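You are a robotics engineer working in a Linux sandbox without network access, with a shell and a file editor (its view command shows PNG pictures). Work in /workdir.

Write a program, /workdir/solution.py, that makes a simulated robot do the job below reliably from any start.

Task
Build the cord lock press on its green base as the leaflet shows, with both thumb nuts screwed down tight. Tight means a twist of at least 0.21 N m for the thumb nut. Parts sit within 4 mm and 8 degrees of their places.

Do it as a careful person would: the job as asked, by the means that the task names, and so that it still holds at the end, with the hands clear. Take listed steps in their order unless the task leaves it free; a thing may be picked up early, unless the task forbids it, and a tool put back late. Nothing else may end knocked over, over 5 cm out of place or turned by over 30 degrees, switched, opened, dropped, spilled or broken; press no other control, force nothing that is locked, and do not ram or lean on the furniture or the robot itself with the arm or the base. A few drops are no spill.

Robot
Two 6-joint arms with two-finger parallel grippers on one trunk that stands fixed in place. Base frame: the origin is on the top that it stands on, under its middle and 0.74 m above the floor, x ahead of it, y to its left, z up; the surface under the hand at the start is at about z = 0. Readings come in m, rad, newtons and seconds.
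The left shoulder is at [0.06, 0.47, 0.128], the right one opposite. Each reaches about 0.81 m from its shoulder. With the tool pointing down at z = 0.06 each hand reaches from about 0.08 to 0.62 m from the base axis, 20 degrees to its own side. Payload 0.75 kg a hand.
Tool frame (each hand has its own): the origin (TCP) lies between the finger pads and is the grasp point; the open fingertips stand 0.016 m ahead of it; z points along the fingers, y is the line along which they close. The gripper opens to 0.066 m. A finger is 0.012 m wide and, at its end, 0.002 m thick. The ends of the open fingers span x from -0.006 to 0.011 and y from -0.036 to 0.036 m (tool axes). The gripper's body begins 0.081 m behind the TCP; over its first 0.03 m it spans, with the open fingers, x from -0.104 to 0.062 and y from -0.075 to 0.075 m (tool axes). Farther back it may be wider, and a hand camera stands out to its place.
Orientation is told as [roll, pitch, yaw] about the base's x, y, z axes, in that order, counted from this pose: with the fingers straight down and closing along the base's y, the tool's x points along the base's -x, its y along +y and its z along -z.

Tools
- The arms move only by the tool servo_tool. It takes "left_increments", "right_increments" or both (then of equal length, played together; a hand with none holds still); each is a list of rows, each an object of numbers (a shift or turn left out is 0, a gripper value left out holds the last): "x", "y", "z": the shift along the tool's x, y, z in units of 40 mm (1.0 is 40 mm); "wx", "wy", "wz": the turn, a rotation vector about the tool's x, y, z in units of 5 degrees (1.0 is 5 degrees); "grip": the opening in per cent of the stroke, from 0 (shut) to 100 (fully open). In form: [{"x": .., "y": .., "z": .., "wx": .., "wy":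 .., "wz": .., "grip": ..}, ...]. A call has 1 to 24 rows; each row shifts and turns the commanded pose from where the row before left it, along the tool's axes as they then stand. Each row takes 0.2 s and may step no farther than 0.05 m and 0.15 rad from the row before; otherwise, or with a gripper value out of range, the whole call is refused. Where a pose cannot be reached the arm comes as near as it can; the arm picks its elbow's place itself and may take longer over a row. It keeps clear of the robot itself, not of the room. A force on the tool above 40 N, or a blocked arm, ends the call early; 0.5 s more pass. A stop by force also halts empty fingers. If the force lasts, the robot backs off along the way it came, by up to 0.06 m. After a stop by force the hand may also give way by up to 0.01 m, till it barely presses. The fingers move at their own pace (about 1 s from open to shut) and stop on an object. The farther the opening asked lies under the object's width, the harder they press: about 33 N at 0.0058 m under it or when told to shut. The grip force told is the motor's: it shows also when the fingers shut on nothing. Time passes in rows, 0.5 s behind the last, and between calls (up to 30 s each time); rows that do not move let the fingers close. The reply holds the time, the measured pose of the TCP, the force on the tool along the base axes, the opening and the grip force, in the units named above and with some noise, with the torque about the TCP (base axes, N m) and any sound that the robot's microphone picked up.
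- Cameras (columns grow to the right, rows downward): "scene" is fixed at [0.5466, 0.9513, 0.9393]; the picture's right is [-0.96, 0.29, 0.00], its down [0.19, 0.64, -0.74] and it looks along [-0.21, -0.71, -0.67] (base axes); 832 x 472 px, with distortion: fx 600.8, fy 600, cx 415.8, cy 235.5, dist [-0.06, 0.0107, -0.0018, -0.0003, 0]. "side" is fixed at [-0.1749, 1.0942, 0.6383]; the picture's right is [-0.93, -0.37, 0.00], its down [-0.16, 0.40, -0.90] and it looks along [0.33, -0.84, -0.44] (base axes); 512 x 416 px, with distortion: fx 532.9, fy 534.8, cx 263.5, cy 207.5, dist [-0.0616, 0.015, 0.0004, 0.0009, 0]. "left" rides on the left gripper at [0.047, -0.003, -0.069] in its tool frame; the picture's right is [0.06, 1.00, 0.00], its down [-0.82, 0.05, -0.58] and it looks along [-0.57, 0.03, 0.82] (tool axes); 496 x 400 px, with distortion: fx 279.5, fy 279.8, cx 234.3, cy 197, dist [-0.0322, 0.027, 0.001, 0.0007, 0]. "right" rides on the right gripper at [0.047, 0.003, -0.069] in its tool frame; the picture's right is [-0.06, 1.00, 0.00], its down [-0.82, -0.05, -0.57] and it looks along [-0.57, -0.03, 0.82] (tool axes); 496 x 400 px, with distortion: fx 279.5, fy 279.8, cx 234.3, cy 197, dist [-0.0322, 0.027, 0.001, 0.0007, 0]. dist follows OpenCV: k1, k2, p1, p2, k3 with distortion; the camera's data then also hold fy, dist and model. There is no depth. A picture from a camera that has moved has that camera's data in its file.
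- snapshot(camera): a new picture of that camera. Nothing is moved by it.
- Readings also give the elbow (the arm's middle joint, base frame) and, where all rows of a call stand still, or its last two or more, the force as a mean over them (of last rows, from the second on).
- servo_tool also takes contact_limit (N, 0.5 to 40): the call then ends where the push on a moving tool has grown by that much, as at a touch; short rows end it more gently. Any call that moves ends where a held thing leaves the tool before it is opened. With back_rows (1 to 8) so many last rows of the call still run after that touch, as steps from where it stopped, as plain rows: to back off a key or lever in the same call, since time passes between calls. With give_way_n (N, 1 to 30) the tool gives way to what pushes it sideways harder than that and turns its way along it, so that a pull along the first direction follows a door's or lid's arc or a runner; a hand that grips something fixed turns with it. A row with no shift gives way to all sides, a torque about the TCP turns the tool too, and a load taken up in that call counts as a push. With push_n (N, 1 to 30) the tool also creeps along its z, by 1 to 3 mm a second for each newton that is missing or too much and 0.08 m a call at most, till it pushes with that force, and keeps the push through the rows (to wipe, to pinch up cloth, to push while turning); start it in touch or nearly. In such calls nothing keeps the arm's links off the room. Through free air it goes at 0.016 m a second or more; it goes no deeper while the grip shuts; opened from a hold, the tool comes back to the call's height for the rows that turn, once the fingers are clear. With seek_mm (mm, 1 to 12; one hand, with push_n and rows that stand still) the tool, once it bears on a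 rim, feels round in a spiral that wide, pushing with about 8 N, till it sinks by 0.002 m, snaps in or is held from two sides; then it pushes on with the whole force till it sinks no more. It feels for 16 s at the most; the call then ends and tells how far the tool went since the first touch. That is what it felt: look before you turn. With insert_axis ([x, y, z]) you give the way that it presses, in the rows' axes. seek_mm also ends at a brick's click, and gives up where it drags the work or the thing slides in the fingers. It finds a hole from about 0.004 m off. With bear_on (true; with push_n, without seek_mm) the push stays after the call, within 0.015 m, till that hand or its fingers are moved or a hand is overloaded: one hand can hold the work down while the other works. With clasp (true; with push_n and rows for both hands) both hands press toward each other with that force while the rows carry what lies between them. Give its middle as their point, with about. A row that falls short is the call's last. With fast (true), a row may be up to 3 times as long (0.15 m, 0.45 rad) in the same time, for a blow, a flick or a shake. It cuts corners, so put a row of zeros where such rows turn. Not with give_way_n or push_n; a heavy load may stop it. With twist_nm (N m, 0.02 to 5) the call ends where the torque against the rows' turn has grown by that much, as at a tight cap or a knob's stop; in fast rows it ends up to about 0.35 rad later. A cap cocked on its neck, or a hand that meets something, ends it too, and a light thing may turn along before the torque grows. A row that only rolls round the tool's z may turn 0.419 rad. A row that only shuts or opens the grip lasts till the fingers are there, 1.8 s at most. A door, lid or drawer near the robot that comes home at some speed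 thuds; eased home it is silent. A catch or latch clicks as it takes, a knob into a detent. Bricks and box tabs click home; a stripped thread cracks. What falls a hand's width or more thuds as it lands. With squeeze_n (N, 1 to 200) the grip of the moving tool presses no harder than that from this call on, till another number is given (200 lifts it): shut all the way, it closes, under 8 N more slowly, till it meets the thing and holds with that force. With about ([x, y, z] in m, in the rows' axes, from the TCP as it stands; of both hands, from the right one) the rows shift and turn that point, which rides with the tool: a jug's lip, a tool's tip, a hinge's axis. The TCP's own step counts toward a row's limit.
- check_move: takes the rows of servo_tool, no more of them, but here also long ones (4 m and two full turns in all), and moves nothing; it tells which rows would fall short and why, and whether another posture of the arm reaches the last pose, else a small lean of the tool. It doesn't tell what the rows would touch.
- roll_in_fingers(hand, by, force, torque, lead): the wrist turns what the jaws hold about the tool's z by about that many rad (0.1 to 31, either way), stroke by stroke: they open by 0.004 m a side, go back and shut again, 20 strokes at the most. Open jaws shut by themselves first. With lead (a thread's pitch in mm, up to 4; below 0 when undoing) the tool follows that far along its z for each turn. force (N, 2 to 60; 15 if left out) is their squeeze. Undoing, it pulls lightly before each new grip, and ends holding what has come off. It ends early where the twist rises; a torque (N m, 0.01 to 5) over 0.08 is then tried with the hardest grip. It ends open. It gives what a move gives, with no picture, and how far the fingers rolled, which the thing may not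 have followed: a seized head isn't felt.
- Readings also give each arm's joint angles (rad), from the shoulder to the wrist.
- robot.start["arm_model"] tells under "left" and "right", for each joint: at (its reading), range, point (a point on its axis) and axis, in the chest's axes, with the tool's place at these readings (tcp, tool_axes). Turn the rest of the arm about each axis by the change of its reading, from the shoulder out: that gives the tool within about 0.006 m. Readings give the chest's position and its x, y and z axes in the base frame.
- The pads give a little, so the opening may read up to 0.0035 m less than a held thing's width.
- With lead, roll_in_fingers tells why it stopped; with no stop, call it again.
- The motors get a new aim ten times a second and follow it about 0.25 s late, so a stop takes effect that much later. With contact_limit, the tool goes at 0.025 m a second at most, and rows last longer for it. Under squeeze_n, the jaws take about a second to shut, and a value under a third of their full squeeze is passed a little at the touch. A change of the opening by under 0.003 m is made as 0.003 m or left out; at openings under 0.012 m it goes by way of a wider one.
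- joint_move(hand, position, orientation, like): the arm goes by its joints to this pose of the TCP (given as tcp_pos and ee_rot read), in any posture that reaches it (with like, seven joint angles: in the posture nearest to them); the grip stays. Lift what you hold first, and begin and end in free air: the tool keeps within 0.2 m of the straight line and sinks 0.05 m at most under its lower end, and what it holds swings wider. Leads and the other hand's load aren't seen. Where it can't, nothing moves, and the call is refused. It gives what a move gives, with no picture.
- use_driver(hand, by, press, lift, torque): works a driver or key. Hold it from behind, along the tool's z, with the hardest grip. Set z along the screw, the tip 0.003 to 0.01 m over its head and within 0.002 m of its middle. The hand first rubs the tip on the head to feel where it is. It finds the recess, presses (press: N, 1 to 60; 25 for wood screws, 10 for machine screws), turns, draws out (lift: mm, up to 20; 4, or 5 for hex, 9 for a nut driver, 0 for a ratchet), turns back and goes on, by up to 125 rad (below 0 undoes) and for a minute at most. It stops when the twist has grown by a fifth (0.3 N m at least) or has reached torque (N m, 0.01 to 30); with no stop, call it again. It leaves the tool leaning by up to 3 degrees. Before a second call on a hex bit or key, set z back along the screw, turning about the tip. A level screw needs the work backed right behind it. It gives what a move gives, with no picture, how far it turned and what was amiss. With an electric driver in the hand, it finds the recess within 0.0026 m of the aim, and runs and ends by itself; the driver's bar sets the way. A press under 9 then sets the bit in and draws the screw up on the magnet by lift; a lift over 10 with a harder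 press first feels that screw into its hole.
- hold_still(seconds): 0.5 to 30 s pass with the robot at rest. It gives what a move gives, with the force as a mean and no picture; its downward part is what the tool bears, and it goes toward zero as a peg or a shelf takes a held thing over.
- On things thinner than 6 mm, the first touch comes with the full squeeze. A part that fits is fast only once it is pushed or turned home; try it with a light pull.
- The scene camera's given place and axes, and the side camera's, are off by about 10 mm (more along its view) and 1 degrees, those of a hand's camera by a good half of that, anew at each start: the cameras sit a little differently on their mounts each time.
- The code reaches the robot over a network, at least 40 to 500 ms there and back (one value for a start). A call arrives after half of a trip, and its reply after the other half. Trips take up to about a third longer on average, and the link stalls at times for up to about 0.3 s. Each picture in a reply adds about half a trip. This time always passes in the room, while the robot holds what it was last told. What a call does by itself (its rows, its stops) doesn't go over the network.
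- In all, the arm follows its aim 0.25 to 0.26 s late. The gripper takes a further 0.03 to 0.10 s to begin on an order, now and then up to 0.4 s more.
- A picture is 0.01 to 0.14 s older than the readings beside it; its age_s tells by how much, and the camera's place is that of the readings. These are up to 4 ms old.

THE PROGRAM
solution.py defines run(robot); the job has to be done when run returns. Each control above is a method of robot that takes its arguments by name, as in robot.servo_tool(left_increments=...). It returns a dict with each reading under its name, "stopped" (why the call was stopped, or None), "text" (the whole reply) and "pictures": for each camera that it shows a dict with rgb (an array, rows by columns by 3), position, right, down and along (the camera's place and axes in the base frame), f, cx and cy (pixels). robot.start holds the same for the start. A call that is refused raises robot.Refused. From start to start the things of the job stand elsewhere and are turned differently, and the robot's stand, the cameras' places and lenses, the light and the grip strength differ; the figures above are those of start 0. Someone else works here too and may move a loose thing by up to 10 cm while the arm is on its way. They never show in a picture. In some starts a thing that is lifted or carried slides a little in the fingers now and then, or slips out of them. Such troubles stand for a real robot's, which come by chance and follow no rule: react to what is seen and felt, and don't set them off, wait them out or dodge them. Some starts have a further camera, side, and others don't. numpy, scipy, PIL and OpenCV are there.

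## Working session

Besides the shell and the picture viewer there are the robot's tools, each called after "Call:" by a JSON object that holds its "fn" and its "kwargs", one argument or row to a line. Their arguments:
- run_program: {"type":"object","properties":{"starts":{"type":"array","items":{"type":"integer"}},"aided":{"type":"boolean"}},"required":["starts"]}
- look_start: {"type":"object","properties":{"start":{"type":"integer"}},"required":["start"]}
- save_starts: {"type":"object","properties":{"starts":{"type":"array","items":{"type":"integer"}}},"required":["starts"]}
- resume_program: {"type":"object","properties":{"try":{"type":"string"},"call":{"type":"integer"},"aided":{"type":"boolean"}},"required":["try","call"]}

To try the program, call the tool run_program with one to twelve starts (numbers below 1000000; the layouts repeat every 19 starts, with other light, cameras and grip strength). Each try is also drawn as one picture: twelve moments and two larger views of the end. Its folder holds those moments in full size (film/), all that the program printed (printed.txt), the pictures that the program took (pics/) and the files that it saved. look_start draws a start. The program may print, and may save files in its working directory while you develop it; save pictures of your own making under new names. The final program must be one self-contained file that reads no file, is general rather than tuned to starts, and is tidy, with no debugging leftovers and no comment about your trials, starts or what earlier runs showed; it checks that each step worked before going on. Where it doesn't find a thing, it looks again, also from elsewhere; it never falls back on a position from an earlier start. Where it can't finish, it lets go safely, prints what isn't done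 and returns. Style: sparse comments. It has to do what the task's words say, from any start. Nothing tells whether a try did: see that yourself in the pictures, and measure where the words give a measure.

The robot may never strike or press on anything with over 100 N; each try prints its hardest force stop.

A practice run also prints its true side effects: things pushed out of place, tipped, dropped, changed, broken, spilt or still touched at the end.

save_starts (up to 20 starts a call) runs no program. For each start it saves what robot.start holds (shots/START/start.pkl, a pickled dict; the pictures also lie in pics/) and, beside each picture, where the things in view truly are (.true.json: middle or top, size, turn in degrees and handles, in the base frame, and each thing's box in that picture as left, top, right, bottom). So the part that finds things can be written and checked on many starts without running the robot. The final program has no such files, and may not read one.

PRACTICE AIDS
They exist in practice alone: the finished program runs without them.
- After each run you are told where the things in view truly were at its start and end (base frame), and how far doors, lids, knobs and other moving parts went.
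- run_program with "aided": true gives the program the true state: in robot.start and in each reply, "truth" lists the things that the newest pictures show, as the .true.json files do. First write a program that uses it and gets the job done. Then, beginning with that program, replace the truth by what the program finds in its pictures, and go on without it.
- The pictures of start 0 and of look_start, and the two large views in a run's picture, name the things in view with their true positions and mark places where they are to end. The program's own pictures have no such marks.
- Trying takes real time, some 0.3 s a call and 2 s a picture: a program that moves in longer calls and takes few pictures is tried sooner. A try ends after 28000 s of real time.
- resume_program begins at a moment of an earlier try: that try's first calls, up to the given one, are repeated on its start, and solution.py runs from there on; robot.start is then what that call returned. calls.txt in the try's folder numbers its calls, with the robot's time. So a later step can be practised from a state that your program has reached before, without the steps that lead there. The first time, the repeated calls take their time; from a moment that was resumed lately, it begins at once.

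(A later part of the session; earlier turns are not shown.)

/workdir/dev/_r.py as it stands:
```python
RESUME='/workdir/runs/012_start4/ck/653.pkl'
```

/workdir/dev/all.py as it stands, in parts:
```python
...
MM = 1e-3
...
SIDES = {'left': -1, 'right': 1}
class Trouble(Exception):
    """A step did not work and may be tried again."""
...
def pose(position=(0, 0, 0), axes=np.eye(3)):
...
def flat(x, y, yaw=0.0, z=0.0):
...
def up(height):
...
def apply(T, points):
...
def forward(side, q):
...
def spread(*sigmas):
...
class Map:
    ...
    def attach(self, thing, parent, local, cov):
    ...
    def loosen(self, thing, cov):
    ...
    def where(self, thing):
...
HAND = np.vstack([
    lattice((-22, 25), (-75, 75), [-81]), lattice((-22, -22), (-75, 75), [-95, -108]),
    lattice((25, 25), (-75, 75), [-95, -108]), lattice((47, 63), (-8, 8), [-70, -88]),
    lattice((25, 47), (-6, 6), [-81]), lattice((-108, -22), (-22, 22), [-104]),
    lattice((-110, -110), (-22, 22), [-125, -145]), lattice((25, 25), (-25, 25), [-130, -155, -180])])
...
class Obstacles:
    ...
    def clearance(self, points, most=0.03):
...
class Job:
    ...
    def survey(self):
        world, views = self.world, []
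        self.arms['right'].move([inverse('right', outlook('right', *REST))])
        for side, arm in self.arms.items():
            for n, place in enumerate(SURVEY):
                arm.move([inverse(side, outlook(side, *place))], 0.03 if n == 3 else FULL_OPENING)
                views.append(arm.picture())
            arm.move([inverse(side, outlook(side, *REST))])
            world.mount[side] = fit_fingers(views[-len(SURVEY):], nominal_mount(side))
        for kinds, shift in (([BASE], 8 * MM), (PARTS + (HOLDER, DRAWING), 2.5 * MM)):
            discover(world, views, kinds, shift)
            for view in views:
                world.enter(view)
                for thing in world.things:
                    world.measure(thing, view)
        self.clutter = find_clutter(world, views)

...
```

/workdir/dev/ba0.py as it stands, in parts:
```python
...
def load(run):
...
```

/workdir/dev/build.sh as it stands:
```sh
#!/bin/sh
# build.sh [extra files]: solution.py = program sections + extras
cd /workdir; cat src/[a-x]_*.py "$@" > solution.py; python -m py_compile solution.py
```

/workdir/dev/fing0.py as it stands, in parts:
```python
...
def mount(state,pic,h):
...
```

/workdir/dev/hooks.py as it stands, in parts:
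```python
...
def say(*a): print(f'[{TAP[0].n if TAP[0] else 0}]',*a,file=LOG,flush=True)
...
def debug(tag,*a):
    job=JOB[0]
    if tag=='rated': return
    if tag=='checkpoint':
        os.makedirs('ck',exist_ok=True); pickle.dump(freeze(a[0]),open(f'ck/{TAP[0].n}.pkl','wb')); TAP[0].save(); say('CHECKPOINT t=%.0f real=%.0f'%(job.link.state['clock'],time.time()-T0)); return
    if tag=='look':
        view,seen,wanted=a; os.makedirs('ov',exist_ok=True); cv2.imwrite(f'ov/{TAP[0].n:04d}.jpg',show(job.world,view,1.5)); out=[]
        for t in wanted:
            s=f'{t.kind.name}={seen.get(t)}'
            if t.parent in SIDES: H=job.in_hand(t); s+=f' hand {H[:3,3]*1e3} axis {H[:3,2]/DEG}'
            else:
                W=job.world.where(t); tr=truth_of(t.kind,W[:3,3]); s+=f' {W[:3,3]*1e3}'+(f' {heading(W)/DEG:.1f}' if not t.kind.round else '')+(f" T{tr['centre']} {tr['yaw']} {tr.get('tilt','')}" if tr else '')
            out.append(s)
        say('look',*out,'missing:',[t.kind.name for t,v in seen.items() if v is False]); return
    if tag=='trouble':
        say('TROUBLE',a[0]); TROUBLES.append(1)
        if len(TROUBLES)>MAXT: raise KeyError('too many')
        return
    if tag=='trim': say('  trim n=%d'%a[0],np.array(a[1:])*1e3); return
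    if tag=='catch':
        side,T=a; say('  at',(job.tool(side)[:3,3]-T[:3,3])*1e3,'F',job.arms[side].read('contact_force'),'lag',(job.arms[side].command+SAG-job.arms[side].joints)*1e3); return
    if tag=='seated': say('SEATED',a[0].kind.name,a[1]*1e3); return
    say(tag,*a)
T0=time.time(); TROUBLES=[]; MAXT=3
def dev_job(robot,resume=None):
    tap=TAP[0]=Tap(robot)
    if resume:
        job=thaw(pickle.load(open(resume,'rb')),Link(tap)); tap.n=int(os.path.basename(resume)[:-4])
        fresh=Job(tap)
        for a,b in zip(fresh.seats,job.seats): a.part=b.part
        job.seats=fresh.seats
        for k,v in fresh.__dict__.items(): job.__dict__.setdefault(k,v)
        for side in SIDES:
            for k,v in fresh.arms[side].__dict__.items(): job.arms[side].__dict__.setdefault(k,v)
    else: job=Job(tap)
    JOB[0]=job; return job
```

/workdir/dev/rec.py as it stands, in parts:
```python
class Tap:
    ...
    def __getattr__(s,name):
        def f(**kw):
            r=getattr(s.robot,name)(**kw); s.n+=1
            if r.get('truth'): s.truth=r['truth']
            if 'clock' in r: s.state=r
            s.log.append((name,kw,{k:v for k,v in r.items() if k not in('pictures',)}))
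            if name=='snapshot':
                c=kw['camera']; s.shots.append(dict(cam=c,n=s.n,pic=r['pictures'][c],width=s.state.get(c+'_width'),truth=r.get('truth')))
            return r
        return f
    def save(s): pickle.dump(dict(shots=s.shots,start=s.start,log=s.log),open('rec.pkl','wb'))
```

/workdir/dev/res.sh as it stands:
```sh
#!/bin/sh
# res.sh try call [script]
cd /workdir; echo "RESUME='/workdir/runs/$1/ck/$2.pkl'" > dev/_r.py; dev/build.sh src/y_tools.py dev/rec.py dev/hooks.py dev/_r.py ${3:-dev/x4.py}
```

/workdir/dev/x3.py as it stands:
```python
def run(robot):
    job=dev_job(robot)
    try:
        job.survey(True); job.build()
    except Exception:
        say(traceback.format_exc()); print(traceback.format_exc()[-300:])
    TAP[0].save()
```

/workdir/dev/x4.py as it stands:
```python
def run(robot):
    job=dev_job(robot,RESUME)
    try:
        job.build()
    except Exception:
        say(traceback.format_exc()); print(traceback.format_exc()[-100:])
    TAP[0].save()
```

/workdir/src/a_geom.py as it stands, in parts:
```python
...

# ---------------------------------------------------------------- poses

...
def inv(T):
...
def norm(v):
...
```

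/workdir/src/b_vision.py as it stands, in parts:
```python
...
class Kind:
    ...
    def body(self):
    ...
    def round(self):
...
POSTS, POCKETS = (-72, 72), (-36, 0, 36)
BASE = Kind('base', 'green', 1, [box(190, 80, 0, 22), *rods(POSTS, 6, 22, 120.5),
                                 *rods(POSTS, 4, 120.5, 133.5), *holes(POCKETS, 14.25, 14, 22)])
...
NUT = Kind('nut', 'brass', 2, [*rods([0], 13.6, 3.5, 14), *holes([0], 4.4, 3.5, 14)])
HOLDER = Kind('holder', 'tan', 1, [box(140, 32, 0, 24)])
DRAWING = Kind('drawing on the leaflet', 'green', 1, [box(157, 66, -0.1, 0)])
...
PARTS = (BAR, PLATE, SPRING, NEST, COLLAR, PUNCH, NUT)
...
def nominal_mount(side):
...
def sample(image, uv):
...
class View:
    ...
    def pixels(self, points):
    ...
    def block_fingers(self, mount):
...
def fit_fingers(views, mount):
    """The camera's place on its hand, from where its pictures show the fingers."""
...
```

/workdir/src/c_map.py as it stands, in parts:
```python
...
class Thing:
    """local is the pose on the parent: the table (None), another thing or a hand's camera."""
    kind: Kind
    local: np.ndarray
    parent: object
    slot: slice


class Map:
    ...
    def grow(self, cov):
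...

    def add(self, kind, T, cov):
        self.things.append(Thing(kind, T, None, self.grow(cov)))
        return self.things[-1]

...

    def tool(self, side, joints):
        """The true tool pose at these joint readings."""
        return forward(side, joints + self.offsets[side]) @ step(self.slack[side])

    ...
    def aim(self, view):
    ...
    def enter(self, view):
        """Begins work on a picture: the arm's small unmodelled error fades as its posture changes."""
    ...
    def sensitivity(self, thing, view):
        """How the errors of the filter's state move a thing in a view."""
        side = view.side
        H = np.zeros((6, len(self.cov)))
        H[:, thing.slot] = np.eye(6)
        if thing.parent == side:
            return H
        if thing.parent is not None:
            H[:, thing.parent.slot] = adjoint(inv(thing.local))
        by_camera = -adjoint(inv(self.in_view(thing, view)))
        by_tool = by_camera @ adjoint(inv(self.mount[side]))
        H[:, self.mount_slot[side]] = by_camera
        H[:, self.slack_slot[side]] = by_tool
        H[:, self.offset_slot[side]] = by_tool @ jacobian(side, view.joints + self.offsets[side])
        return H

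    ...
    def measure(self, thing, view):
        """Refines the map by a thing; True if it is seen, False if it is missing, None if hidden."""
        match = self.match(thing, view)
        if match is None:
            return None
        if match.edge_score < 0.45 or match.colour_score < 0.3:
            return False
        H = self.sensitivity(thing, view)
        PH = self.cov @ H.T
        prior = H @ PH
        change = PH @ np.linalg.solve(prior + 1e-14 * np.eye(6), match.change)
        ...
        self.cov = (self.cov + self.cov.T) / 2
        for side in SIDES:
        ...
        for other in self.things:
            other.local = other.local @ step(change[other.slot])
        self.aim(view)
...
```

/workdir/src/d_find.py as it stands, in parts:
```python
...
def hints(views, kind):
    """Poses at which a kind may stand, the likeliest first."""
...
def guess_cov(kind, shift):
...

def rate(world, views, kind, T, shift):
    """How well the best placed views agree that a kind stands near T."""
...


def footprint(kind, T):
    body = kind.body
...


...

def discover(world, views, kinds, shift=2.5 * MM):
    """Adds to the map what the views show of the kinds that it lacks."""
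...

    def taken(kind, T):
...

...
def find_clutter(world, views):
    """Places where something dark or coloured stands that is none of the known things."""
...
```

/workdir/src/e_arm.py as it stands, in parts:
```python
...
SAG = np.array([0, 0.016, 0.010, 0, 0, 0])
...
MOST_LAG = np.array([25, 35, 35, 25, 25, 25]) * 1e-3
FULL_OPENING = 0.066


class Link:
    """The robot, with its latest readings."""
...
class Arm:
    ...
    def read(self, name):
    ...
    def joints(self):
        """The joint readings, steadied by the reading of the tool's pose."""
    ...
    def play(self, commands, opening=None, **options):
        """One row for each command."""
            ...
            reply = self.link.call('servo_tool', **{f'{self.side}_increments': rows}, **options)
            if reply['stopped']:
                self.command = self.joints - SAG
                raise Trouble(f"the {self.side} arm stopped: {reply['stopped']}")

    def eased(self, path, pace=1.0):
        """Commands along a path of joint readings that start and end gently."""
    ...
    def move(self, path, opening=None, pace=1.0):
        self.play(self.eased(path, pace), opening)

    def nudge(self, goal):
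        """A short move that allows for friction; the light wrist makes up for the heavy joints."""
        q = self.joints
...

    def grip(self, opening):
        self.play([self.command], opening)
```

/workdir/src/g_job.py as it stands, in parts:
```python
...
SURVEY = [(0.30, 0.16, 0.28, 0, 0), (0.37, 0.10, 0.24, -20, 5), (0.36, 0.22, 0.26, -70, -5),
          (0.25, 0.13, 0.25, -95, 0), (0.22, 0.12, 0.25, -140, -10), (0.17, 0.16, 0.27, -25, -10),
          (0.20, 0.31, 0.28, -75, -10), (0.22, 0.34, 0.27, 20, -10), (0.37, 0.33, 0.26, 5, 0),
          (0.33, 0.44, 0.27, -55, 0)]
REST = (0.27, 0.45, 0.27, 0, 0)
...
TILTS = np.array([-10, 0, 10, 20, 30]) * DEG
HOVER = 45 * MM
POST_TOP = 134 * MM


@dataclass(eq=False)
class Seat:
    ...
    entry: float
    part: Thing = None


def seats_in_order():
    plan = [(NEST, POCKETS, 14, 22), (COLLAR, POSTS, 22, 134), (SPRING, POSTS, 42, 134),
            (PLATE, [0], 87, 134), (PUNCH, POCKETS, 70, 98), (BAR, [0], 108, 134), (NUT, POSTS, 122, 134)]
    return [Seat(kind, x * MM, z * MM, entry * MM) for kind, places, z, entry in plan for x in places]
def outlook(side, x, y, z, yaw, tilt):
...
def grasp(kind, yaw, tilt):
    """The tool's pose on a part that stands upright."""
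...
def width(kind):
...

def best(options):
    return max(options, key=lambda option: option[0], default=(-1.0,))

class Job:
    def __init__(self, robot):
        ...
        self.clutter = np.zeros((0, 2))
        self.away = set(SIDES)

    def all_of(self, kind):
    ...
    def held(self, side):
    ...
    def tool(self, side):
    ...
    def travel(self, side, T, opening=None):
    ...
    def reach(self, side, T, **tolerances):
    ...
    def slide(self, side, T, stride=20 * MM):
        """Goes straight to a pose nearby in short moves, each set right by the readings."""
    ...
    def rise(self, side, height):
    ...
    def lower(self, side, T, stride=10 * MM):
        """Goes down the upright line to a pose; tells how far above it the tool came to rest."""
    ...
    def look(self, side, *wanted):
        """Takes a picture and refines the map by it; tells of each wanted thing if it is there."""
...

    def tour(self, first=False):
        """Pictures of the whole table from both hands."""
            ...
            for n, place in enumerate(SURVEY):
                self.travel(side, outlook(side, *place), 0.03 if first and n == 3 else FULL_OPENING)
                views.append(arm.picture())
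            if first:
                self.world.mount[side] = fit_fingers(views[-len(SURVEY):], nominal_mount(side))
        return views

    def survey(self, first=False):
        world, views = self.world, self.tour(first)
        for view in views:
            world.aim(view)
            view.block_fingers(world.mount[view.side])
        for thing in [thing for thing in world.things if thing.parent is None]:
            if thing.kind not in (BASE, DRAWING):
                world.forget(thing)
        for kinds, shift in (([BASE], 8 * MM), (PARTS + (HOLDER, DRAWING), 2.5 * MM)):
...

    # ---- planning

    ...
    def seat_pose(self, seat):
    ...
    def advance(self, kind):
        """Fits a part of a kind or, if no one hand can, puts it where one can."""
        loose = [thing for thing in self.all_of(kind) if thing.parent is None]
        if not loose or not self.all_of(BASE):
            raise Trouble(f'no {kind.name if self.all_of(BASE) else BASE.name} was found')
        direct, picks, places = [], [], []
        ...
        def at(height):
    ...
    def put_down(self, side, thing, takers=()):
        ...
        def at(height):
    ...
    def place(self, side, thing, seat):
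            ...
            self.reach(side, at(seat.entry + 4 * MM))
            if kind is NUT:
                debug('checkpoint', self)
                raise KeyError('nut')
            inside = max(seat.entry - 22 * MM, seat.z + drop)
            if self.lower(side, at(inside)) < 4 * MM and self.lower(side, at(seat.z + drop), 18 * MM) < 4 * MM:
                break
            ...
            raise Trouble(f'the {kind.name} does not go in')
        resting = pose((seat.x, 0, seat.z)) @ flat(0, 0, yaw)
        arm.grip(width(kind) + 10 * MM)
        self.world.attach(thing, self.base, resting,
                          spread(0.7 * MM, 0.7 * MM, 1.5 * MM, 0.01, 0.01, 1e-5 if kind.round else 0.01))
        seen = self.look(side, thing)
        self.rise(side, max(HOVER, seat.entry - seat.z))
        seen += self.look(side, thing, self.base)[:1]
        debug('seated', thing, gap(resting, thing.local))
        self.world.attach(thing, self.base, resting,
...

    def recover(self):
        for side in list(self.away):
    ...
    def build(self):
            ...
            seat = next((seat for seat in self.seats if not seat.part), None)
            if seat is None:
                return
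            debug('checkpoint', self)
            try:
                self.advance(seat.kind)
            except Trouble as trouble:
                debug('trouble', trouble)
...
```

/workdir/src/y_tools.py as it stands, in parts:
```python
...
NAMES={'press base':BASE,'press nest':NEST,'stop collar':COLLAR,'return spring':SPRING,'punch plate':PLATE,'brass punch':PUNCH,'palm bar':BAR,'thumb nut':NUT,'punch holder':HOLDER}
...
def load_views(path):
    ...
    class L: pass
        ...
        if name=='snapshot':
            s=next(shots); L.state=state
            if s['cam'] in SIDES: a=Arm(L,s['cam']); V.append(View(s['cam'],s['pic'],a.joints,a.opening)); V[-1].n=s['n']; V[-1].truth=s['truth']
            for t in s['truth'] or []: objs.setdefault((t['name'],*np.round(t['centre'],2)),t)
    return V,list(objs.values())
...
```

```bash
cd /workdir; export OMP_NUM_THREADS=1; python - <<'E'
import pickle
d=pickle.load(open('runs/014_start4/rec.pkl','rb'))
print({k for n,kw,r in d['log'] for k in r if not k.startswith(('left','right'))})
s=open('src/e_arm.py').read()
s=s.replace('''            if reply['stopped']:
                self.command = self.joints - SAG
                raise Trouble(f"the {self.side} arm stopped: {reply['stopped']}")
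''','''            if reply['stopped']:
                self.command, self.strain = self.joints, np.zeros(6)
                raise Stopped(f"the {self.side} arm {reply['stopped']}")
''')
s=s.replace('''class Link:''','''class Stopped(Trouble):
    """The robot ended a move early; its motors then aim at where it is."""


class Link:''')
s=s.replace('''        self.play(self.eased(path, pace), opening)
''','''        self.play(self.eased(path, pace), opening)
        level = self.joints - SAG
        self.command = np.clip(self.command, level - FREE_LAG, level + FREE_LAG)
''')
s=s.replace("FULL_OPENING = 0.066\n","FREE_LAG = np.array([12, 22, 20, 12, 14, 18]) * 1e-3\nFULL_OPENING = 0.066\n")
s=s.replace('''    def grip(self, opening):
        self.play([self.command], opening)
''','''    def grip(self, opening):
        self.play([self.command], opening)

    def roll(self, angle, rate=0.4, **options):
        """Turns the last joint alone, to an angle counted clockwise."""
        end = np.r_[self.command[:5], SIDES[self.side] * angle]
        rows = int(abs(end[5] - self.command[5]) / rate) + 1
        self.play(list(np.linspace(self.command, end, rows + 1)[1:]), **options)

    @property
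    def rolled(self):
        return SIDES[self.side] * self.command[5]

    @property
    def twist(self):
        """The torque against a clockwise turn, the wrist's friction included."""
        return -np.dot(self.read('ft_torque'), forward(self.side, self.joints)[:3, 2])
''')
open('src/e_arm.py','w').write(s)

s=open('src/g_job.py').read()
s=s.replace('''            if kind is NUT:
                debug('checkpoint', self)
                raise KeyError('nut')
''','''            if kind is NUT:
                if self.lower(side, at(seat.z - 2 * MM), 4 * MM) < 4.5 * MM:
                    break
                continue
''')
s=s.replace("(NUT, POSTS, 122, 134)]","(NUT, POSTS, 129, 134)]")
s=s.replace('''        resting = pose((seat.x, 0, seat.z)) @ flat(0, 0, yaw)
        arm.grip(''','''        resting = pose((seat.x, 0, seat.z)) @ flat(0, 0, yaw)
        if kind is NUT:
            arm.roll(max(arm.rolled, min(arm.rolled + 2, self.swing(side, self.seat_pose(seat))[1])))
            self.world.attach(thing, self.base, resting, spread(0.3 * MM, 0.3 * MM, MM, 0.003, 0.003, 1e-5))
            seat.part, seat.side = thing, side
            self.screw(seat, NUT_ON_BAR)
            return
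        arm.grip(''')
s=s.replace("    part: Thing = None\n","    part: Thing = None\n    side: str = None\n    tight: bool = False\n")
s=s.replace("POST_TOP = 134 * MM\n","POST_TOP = 134 * MM\nPITCH, NUT_ON_BAR, NUT_HOME = 1.25 * MM, 123 * MM, 118.5 * MM\nTIGHT = 0.33\n")
s=s.replace('''    def recover(self):''','''    # ---- the nuts

    def swing(self, side, T):
        """The wrist's angles between which the hand can turn a nut at T."""
        q, obstacles = self.world.joints(side, T @ grasp(NUT, 0, 0)), self.obstacles()
        runs = [[]]
        for angle in np.arange(-2.4, 2.41, 0.1):
            q[5] = SIDES[side] * angle
            if obstacles.clearance(apply(self.world.tool(side, q), HAND)) > 12 * MM:
                runs[-1].append(angle)
            else:
                runs.append([])
        run = max(runs, key=len) or [0.0, 0.5]
        return run[0], run[-1]

    def at_nut(self, seat, angle):
        q = self.world.joints(seat.side, self.world.where(seat.part) @ grasp(NUT, 0, 0))
        q[5] = SIDES[seat.side] * angle
        return self.world.tool(seat.side, q)

    def screw(self, seat, height=0.0):
        """Turns a nut stroke by stroke, down to a height or until it is tight; then lifts the hand."""
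        side, nut, arm = seat.side, seat.part, self.arms[seat.side]
        first, last = self.swing(side, self.world.where(nut))
        frictions, resisted, start = [], False, nut.local[2, 3]
        for _ in range(int(80 / (last - first)) + 6):
            arm.grip(width(NUT) + 14 * MM)
            arm.roll(first)
            frictions.append(-arm.twist)
            self.world.loosen(nut, spread(0, 0, 0.5 * MM, 0, 0, 0))
            if not all(self.look(side, nut)):
                raise Trouble('the nut is not between the fingers')
            if nut.local[2, 3] < height:
                break
            self.reach(side, self.at_nut(seat, first), sideways=1.0 * MM, upward=2 * MM, tries=4)
            arm.grip(0.0)
            if abs(arm.opening - width(NUT)) > 3 * MM:
                raise Trouble('the fingers did not close on the nut')
            friction = max(np.median(frictions), 0.08)
            if (resisted or seat.tight) and self.holds(arm, friction):
                seat.tight = True
                break
            seat.tight = False
            try:
                arm.roll(last, 0.3 if nut.local[2, 3] > NUT_HOME + 3 * MM else 0.1, twist_nm=0.2)
                resisted = False
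            except Stopped as stop:
                debug('stop', stop)
                resisted = True
            debug('stroke', arm.rolled - first, arm.twist, frictions[-1], nut.local[2, 3])
            nut.local = nut.local @ up(-PITCH * (arm.rolled - first) / (2 * np.pi))
        else:
            raise Trouble('the nut does not come down tight')
        arm.grip(width(NUT) + 14 * MM)
        self.rise(side, HOVER)

    @staticmethod
    def holds(arm, friction):
        """Twists a gripped nut in small steps; true once it withstands more than is asked."""
        for _ in range(11):
            arm.roll(arm.rolled + 0.05)
            debug('twist', arm.twist, arm.opening, arm.rolled - SIDES[arm.side] * arm.joints[5])
            if arm.twist - friction > TIGHT:
                arm.roll(arm.rolled - 0.04)
                return True
        return False

    def tighten(self, seat):
        side, nut = seat.side, seat.part
        first = self.swing(side, self.world.where(nut))[0]
        self.travel(side, up(HOVER) @ self.at_nut(seat, first), width(NUT) + 14 * MM)
        if not all(self.look(side, nut)):
            raise Trouble('the nut is not where it was')
        self.slide(side, up(16 * MM) @ self.at_nut(seat, first))
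        self.reach(side, up(16 * MM) @ self.at_nut(seat, first), sideways=1.5 * MM, upward=3 * MM)
        self.slide(side, self.at_nut(seat, first), 10 * MM)
        self.screw(seat)

    def recover(self):''')
s=s.replace('''            if seat is None:
                return
''','''            if seat is None:
                debug('checkpoint', self)
                for seat in self.seats[-2:] * 2:
                    self.tighten(seat)
                return
''')
open('src/g_job.py','w').write(s)
s=open('/workdir/dev/hooks.py').read()
s=s.replace("a.part=b.part","a.part=b.part; a.side=getattr(b,'side',None); a.tight=getattr(b,'tight',False)")
s=s.replace("    say(tag,*a)\n","    say(tag,*[round(float(x),4) if isinstance(x,(float,np.floating)) else x for x in a])\n")
open('/workdir/dev/hooks.py','w').write(s)
E
dev/res.sh 012_start4 628
```

```text
{'taken', 'text', 'chest axes', 'truth', 'stopped', 'stopped in row 2 (right hand)', 'clock', 'chest position'}
```

Call:
{"fn": "resume_program", "kwargs": {
  "try": "012_start4",
  "call": 628,
  "aided": true
}}

```text
start 4: the program ran to its end; ended at 1263 s after 283 calls; force stops 0; side effects: none; picture: runs/015_start4/film.png
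truly, at the start (base frame, m): press base middle [0.14, -0.04, 0.067], turned -93.0 degrees; press nest middle [0.383, -0.096, 0.013], turned 90.0 degrees; brass punch middle [0.222, -0.296, 0.019], turned -95.0 degrees; press nest middle [0.163, 0.224, 0.013], turned -156.0 degrees; brass punch middle [0.289, -0.102, 0.019], turned -29.0 degrees; press nest middle [0.389, -0.043, 0.013], turned 42.0 degrees; brass punch middle [0.459, -0.189, 0.019], turned -12.0 degrees; stop collar middle [0.26, 0.192, 0.01], turned 174.0 degrees; return spring middle [0.469, 0.204, 0.023], turned -154.0 degrees; stop collar middle [0.294, -0.023, 0.01], turned -167.0 degrees; return spring middle [0.429, -0.147, 0.023], turned -173.0 degrees; punch plate middle [0.329, 0.101, 0.006], turned -81.0 degrees; palm bar middle [0.483, 0.079, 0.007], turned -87.0 degrees; thumb nut middle [0.456, -0.082, 0.007], turned 115.0 degrees; thumb nut middle [0.341, -0.247, 0.007], turned 94.0 degrees; punch holder middle [0.31, -0.17, 0.012], turned 0.0 degrees
truly, at the end (base frame, m): press base middle [0.14, -0.04, 0.067], turned -93.0 degrees; press nest middle [0.142, -0.004, 0.028], turned -93.0 degrees; brass punch middle [0.137, -0.076, 0.089], turned 173.0 degrees; press nest middle [0.14, -0.04, 0.028], turned 81.0 degrees; press nest middle [0.138, -0.075, 0.028], turned -25.0 degrees; stop collar middle [0.136, -0.112, 0.032], turned -137.0 degrees; stop collar middle [0.144, 0.032, 0.032], turned -143.0 degrees; return spring middle [0.137, -0.113, 0.064], turned -56.0 degrees; punch plate middle [0.14, -0.04, 0.092], turned -93.0 degrees; palm bar middle [0.139, -0.04, 0.115], turned -93.0 degrees; thumb nut middle [0.136, -0.112, 0.129], turned 138.0 degrees; thumb nut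 middle [0.144, 0.032, 0.129], turned 22.0 degrees; punch holder middle [0.31, -0.17, 0.012], turned 0.0 degrees; large housing middle [0.26, 0.49, 0.018], turned -85.0 degrees; large housing middle [0.245, 0.405, 0.018], turned -106.0 degrees; large housing middle [0.27, 0.335, 0.018], turned -82.0 degrees
```

```bash
cd /workdir; cut -c1-120 runs/015_start4/log.txt | grep -v 'trim\|gripped\|route\|look' | head -120
```

```text
[628] CHECKPOINT t=860 real=103
[628] pick right nut [ 0.46 -0.08] [ 0.  0. -1.]
[643] place 0.072 1.1331 0.0 0
[650]   at [-0.32  0.62 -0.19] F [0.9, 0.6, 3.1] lag [ 4.89  2.08 14.44  3.38 -1.36  6.03]
[651]   at [ 0.13  0.22 -1.26] F [0.5, 2.5, 8.4] lag [ 4.22  0.4  13.35  1.07  1.11 -4.57]
[652]   at [ 0.13 -0.22  2.29] F [0.3, 1.7, 12.1] lag [-3.93  5.58 14.34  8.15 -0.66 -2.49]
[662] stroke 4.8 0.0767 0.0622 0.1291
[671] stroke 4.8 0.0814 0.0567 0.1278
[679] stroke 4.8 0.1045 0.0976 0.127
[688] stroke 4.8 0.0776 0.0491 0.1259
[696] stroke 4.8 0.1031 0.0466 0.1251
[701] stroke 4.8 0.0843 0.0429 0.1237
[707] CHECKPOINT t=984 real=252
[707] pick right nut [ 0.34 -0.25] [ 0.  0. -1.]
[720] place -0.072 1.117 2.3562 0
[740]   at [-1.6  -0.43  0.3 ] F [2.1, 13.6, 1.5] lag [ -4.42 -11.08   2.44   1.81   4.86   5.27]
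[742]   at [ 0.96 -0.07  1.96] F [1.3, 11.5, 3.4] lag [-1.99 -8.8   7.38 -3.56  1.34  6.77]
[743]   at [ 0.94 -0.99  1.35] F [1.7, 6.9, 9.4] lag [ 7.57 17.8  -2.64 -4.61  8.52 16.19]
[751] stroke 4.0 0.0709 0.0284 0.1292
[760] stroke 4.0 0.1178 0.0373 0.1284
[769] stroke 4.0 0.0792 0.0306 0.1273
[774] stroke 4.0 0.0826 0.0669 0.1265
[779] stroke 4.0 0.1116 0.0463 0.1255
[786] stroke 4.0 0.1235 0.0588 0.1246
[793] stroke 4.0 0.0859 0.0678 0.1238
[802] stroke 4.0 0.0868 0.0625 0.1232
[808] CHECKPOINT t=1130 real=434
[823] stroke 4.0 0.0791 -0.0312 0.1223
[831] stop the right arm stopped in row 16 (right hand): the torque grew by the amount asked; the commanded pose is now 
[831] stroke 3.8381 -0.1036 0.0503 0.1212
[838] twist 0.2668 0.0258 0.0224
[839] twist 0.429 0.0258 0.0255
[854] stop the right arm stopped in row 17 (right hand): the torque grew by the amount asked; the commanded pose is now 
[854] stroke 4.6535 -0.2007 0.0657 0.1225
[859] twist 0.1378 0.0258 0.0182
[860] twist 0.262 0.0258 0.0198
[861] twist 0.3296 0.0258 0.0237
[862] twist 0.3399 0.0258 0.0199
[863] twist 0.3465 0.0258 0.0229
[864] twist 0.3776 0.0258 0.0239
[865] twist 0.3512 0.0258 0.0199
[866] twist 0.3555 0.0258 0.0192
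[867] twist 0.3686 0.0258 0.0259
[868] twist 0.3252 0.0258 0.0219
[869] twist 0.416 0.0258 0.0189
[887] twist 0.1347 0.0258 0.0187
[888] twist 0.4152 0.0258 0.0249
[904] twist 0.3838 0.0265 0.0267
[905] twist 0.3695 0.0265 0.0259
[906] twist 0.398 0.0265 0.0219
[907] twist 0.457 0.0265 0.0283
```

```bash
cd /workdir; df -h /workdir | tail -1; du -sh runs; ls runs/015_start4/pics | head -4; ls runs/015_start4/pics | wc -l; ls runs/008_start4/pics | head -12 | tr '\n' ' '; grep -c snapshot runs/008_start4/calls.txt; ls runs/008_start4/pics/*.png | wc -l; nproc
```

```text
/dev/vda        252G  2.2G   79G   3% /
712M	runs
681_left.json
681_left.png
685_right.json
685_right.png
76
000_left.json 000_left.png 000_right.json 000_right.png 000_scene.json 000_scene.png 000_side.json 000_side.png 003_left.json 003_left.png 006_left.json 006_left.png 73
77
2
```

```bash
cd /workdir; export OMP_NUM_THREADS=1; python - <<'E'
import re
s=open('src/c_map.py').read()
s=s.replace("    parent: object\n    slot: slice\n","    parent: object = None\n")
old=s[s.index("    def add(self, kind, T, cov):"):s.index("    def tool(self, side, joints):")]
new='''    def slot(self, thing):
        start = len(self.cov) - 6 * (len(self.things) - self.things.index(thing))
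        return slice(start, start + 6)

    def add(self, kind, T, cov):
        self.grow(cov)
        self.things.append(Thing(kind, T))
        return self.things[-1]

    def forget(self, thing):
        slot = self.slot(thing)
        self.cov = np.delete(np.delete(self.cov, slot, 0), slot, 1)
        self.things.remove(thing)

    def attach(self, thing, parent, local, cov):
        thing.parent, thing.local, slot = parent, local, self.slot(thing)
        self.cov[slot] = self.cov[:, slot] = 0
        self.cov[slot, slot] = cov

    def loosen(self, thing, cov):
        self.cov[self.slot(thing), self.slot(thing)] += cov

'''
s=s.replace(old,new)
s=s.replace("H[:, thing.slot]","H[:, self.slot(thing)]").replace("H[:, thing.parent.slot]","H[:, self.slot(thing.parent)]").replace("change[other.slot]","change[self.slot(other)]")
open('src/c_map.py','w').write(s)

s=open('src/d_find.py').read()
old=s[s.index("def rate("):s.index("def footprint")]
new='''def rate(world, views, thing):
    """How well the best placed views agree that a thing is where the map has it."""
    scores, T = [], world.where(thing)
    for view in sorted(views, key=lambda v: norm(v.camera[:3, 3] - T[:3, 3] - (0, 0, 0.1))):
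        seen = inv(view.camera) @ T
        centre = apply(seen, [(0, 0, thing.kind.body.high)])
        if len(scores) == 5 or seen[2, 3] < 0.03 or sample(view.free, view.pixels(centre))[0] < 1:
            continue
        match = world.match(thing, view)
        if match:
            scores.append(match.edge_score * min(1, 0.5 + match.colour_score))
    return np.mean(sorted(scores)[len(scores) // 3:]) if scores else 0.0


def rate_guess(world, views, kind, T, cov):
    thing = world.add(kind, T, cov)
    score = rate(world, views, thing)
    world.forget(thing)
    return score


def locate_base(world, views, base):
    """Sets the base, with what it carries, where the views show it; false if they do not."""
    before, rated = base.local, []
    for T in [before] + hints(views, BASE)[:2]:
        T = T if T[:3, 0] @ before[:3, 0] > 0 else T @ flat(0, 0, np.pi)
        world.attach(base, None, T, guess_cov(BASE, 8 * MM))
        rated.append((rate(world, views, base), T))
    debug('base', [r[0] for r in rated])
    score, T = best(rated)
    world.attach(base, None, T if score > 0.55 else before, guess_cov(BASE, 8 * MM))
    return score > 0.55


'''
s=s.replace(old,new)
s=s.replace('''    for view in views:
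        world.aim(view)
        view.block_fingers(world.mount[view.side])
    rated = [(rate(world, views, kind, T, shift), T, kind) for kind in kinds if lacking(kind)
             for T in hints(views, kind) if not taken(kind, T)]
''','''    shift = 2.5 * MM
    rated = [(rate_guess(world, views, kind, T, guess_cov(kind, shift)), T, kind)
             for kind in kinds if lacking(kind) for T in hints(views, kind) if not taken(kind, T)]
''').replace("def discover(world, views, kinds, shift=2.5 * MM):","def discover(world, views, kinds):")
open('src/d_find.py','w').write(s)

s=open('src/g_job.py').read()
old=s[s.index("def best(options):"):s.index("class Job:")]
s=s.replace(old,'')
a=open('src/a_geom.py').read()
a=a.replace("# ---------------------------------------------------------------- poses",old+"# ---------------------------------------------------------------- poses")
open('src/a_geom.py','w').write(a)
old=s[s.index("    def survey(self, first=False):"):s.index("    # ---- planning")]
new='''    def refine(self, views):
        for view in views:
            self.world.enter(view)
            for thing in self.world.things:
                self.world.measure(thing, view)
        for view in views:
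            self.world.aim(view)

    def survey(self):
        """Finds the base and everything that stands loose anew."""
        world, views = self.world, self.tour()
        for view in views:
            world.aim(view)
            view.block_fingers(world.mount[view.side])
        for thing in [thing for thing in world.things if thing.parent is None]:
            if thing.kind not in (BASE, DRAWING):
                world.forget(thing)
        if not locate_base(world, views, self.base):
            raise Trouble('the base was not found')
        self.refine(views)
        discover(world, views, PARTS + (HOLDER, DRAWING))
        self.refine(views)
        self.clutter = find_clutter(world, views)
        debug('survey', views)

'''
s=s.replace(old,new)
s=s.replace('''    def tour(self, first=False):''','''    def tour(self):''').replace("0.03 if first and n == 3 else FULL_OPENING","0.03 if n == 3 else FULL_OPENING")
s=s.replace('''            if first:
                self.world.mount[side] = fit_fingers(views[-len(SURVEY):], nominal_mount(side))
''','''            if side in self.uncalibrated:
                self.world.mount[side] = fit_fingers(views[-len(SURVEY):], nominal_mount(side))
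                self.uncalibrated.remove(side)
''')
s=s.replace("        self.away = set(SIDES)\n","        self.away, self.uncalibrated = set(SIDES), set(SIDES)\n        self.base = self.world.add(BASE, flat(0.3, 0), guess_cov(BASE, 8 * MM))\n")
s=s.replace('''    @property
    def base(self):
        return self.all_of(BASE)[0]

''','')
s=s.replace('''        if not loose or not self.all_of(BASE):
            raise Trouble(f'no {kind.name if self.all_of(BASE) else BASE.name} was found')''','''        if not loose:
            raise Trouble(f'no {kind.name} was found')''')
s=s.replace("NUT_HOME = 1.25 * MM, 123 * MM, 118.5 * MM","NUT_HOME = 1.25 * MM, 124.5 * MM, 122 * MM").replace("NUT_HOME + 3 * MM","NUT_HOME + 2.5 * MM").replace("PITCH, NUT_ON_BAR, NUT_HOME = 1.25 * MM, 124.5 * MM, 122 * MM","PITCH, NUT_NEAR = 1.25 * MM, 124.5 * MM").replace("NUT_HOME + 2.5 * MM","NUT_NEAR").replace("NUT_ON_BAR","NUT_NEAR")
old=s[s.index("    def recover(self):"):]
new='''    # ---- the whole

    def get_clear(self):
        """Brings the hands up and empty out of whatever they were doing."""
        for side in list(self.away):
            arm, load = self.arms[side], self.held(side)
            if load and arm.opening < width(load.kind) - 8 * MM:
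                self.world.forget(load)
                load = None
            if not load and self.tool(side)[2, 3] < 0.2:
                arm.grip(min(arm.opening + 10 * MM, FULL_OPENING))
            if self.tool(side)[2, 3] < 0.2:
                self.rise(side, min(0.2 - self.tool(side)[2, 3], 0.12))
            if load:
                self.put_down(side, load)

    def build(self):
        unsure, setbacks = True, 0
        while setbacks < 20:
            try:
                if unsure:
                    self.get_clear()
                    self.survey()
                    unsure = False
                debug('checkpoint', self)
                empty = [seat for seat in self.seats if not seat.part]
                if empty:
                    self.advance(empty[0].kind)
                    continue
                for seat in self.seats[-2:] * 2:
                    self.tighten(seat)
                break
            except Trouble as trouble:
                debug('trouble', trouble)
                unsure, setbacks = True, setbacks + 1
        for side in list(self.away):
            self.travel(side, outlook(side, *REST))
'''
s=s.replace(old,new)
open('src/g_job.py','w').write(s)

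s=open('dev/rec.py').read()
s=s.replace("pic=r['pictures'][c]","pic=dict(r['pictures'][c],rgb=cv2.imencode('.png',r['pictures'][c]['rgb'])[1])").replace("start=s.start","start={k:v for k,v in s.start.items() if k!='pictures'}")
open('dev/rec.py','w').write(s)
s=open('src/y_tools.py').read()
s=s.replace("s=next(shots); L.state=state\n","s=next(shots); L.state=state\n            if s['pic']['rgb'].ndim<3: s['pic']['rgb']=cv2.imdecode(s['pic']['rgb'],1)\n")
open('src/y_tools.py','w').write(s)
s=open('dev/hooks.py').read()
s=s.replace(" TAP[0].save(); say('CHECK"," say('CHECK")
s=s.replace("    if tag=='trouble':","""    if tag=='survey':
        seen={}
        for sh in TAP[0].shots[-20:]:
            for t in sh['truth'] or []:
                if t['name'] in NAMES and t['name']!='press base': seen[(t['name'],*np.round(t['centre'],2))]=t
        out=[]; used=set()
        for th in job.world.things:
            if th.parent is None and th.kind not in(DRAWING,BASE):
                c=apply(th.local,(0,0,th.kind.height/2)); m=[k for k,t in seen.items() if NAMES[t['name']] is th.kind and norm(np.array(t['centre'])-c)<.012]
                used|=set(m)
                if not m and seen: out.append(f'FALSE {th.kind.name} {c}')
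        out+=[f"UNFOUND {t['name']} {t['centre']} yaw {t['yaw']} tilt {t.get('tilt')}" for k,t in seen.items() if k not in used and abs(apply(inv(job.base.local),t['centre'])[1])>.005]
        say('survey',len(job.world.things),'clutter',len(job.clutter),*out); return
    if tag=='trouble':""")
s=s.replace("MAXT=3","MAXT=4")
s=s.replace("        fresh=Job(tap)\n","        fresh=Job(tap)\n        if 'base' not in job.__dict__: job.base=job.all_of(BASE)[0]; job.uncalibrated=set()\n")
open('dev/hooks.py','w').write(s)
open('dev/x3.py','w').write('''def run(robot):
    job=dev_job(robot,globals().get('RESUME'))
    try:
        job.build()
    except Exception:
        say(traceback.format_exc())
    say('END',sum(bool(s.part) for s in job.seats),[s.tight for s in job.seats[-2:]],'troubles',len(TROUBLES),'t=%.0f real=%.0f cpu=%.0f'%(job.link.state['clock'],time.time()-T0,time.process_time()))
    TAP[0].save()
''')
E
sed -i 's#dev/x4.py#dev/x3.py#' dev/res.sh; grep -n "self.base = \|flat(0.3, 0)" src/g_job.py
```

```text
63:        self.base = self.world.add(BASE, flat(0.3, 0), guess_cov(BASE, 8 * MM))
```

```bash
cd /workdir; sed -i 's/self.world.add(BASE, flat(0.3, 0), /self.world.add(BASE, OUT_OF_SIGHT, /; s/^HOVER = 45 \* MM$/OUT_OF_SIGHT = flat(-9, 0)\nHOVER = 45 * MM/' src/g_job.py; cat > dev/dev.sh <<'E'
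#!/bin/sh
cd /workdir; dev/build.sh src/y_tools.py dev/rec.py dev/hooks.py dev/x3.py
E
chmod +x dev/dev.sh; dev/dev.sh; cat > dev/sum.sh <<'E'
#!/bin/sh
# sum.sh run-number
for d in /workdir/runs/$1_*; do echo "== $(basename $d)"; grep -h 'TROUBLE\|survey.*\(FALSE\|UNFOUND\)\|END\|Error\|spot' $d/log.txt | cut -c1-${2:-210}; done
E
chmod +x dev/sum.sh
```

```text
(no output)
```

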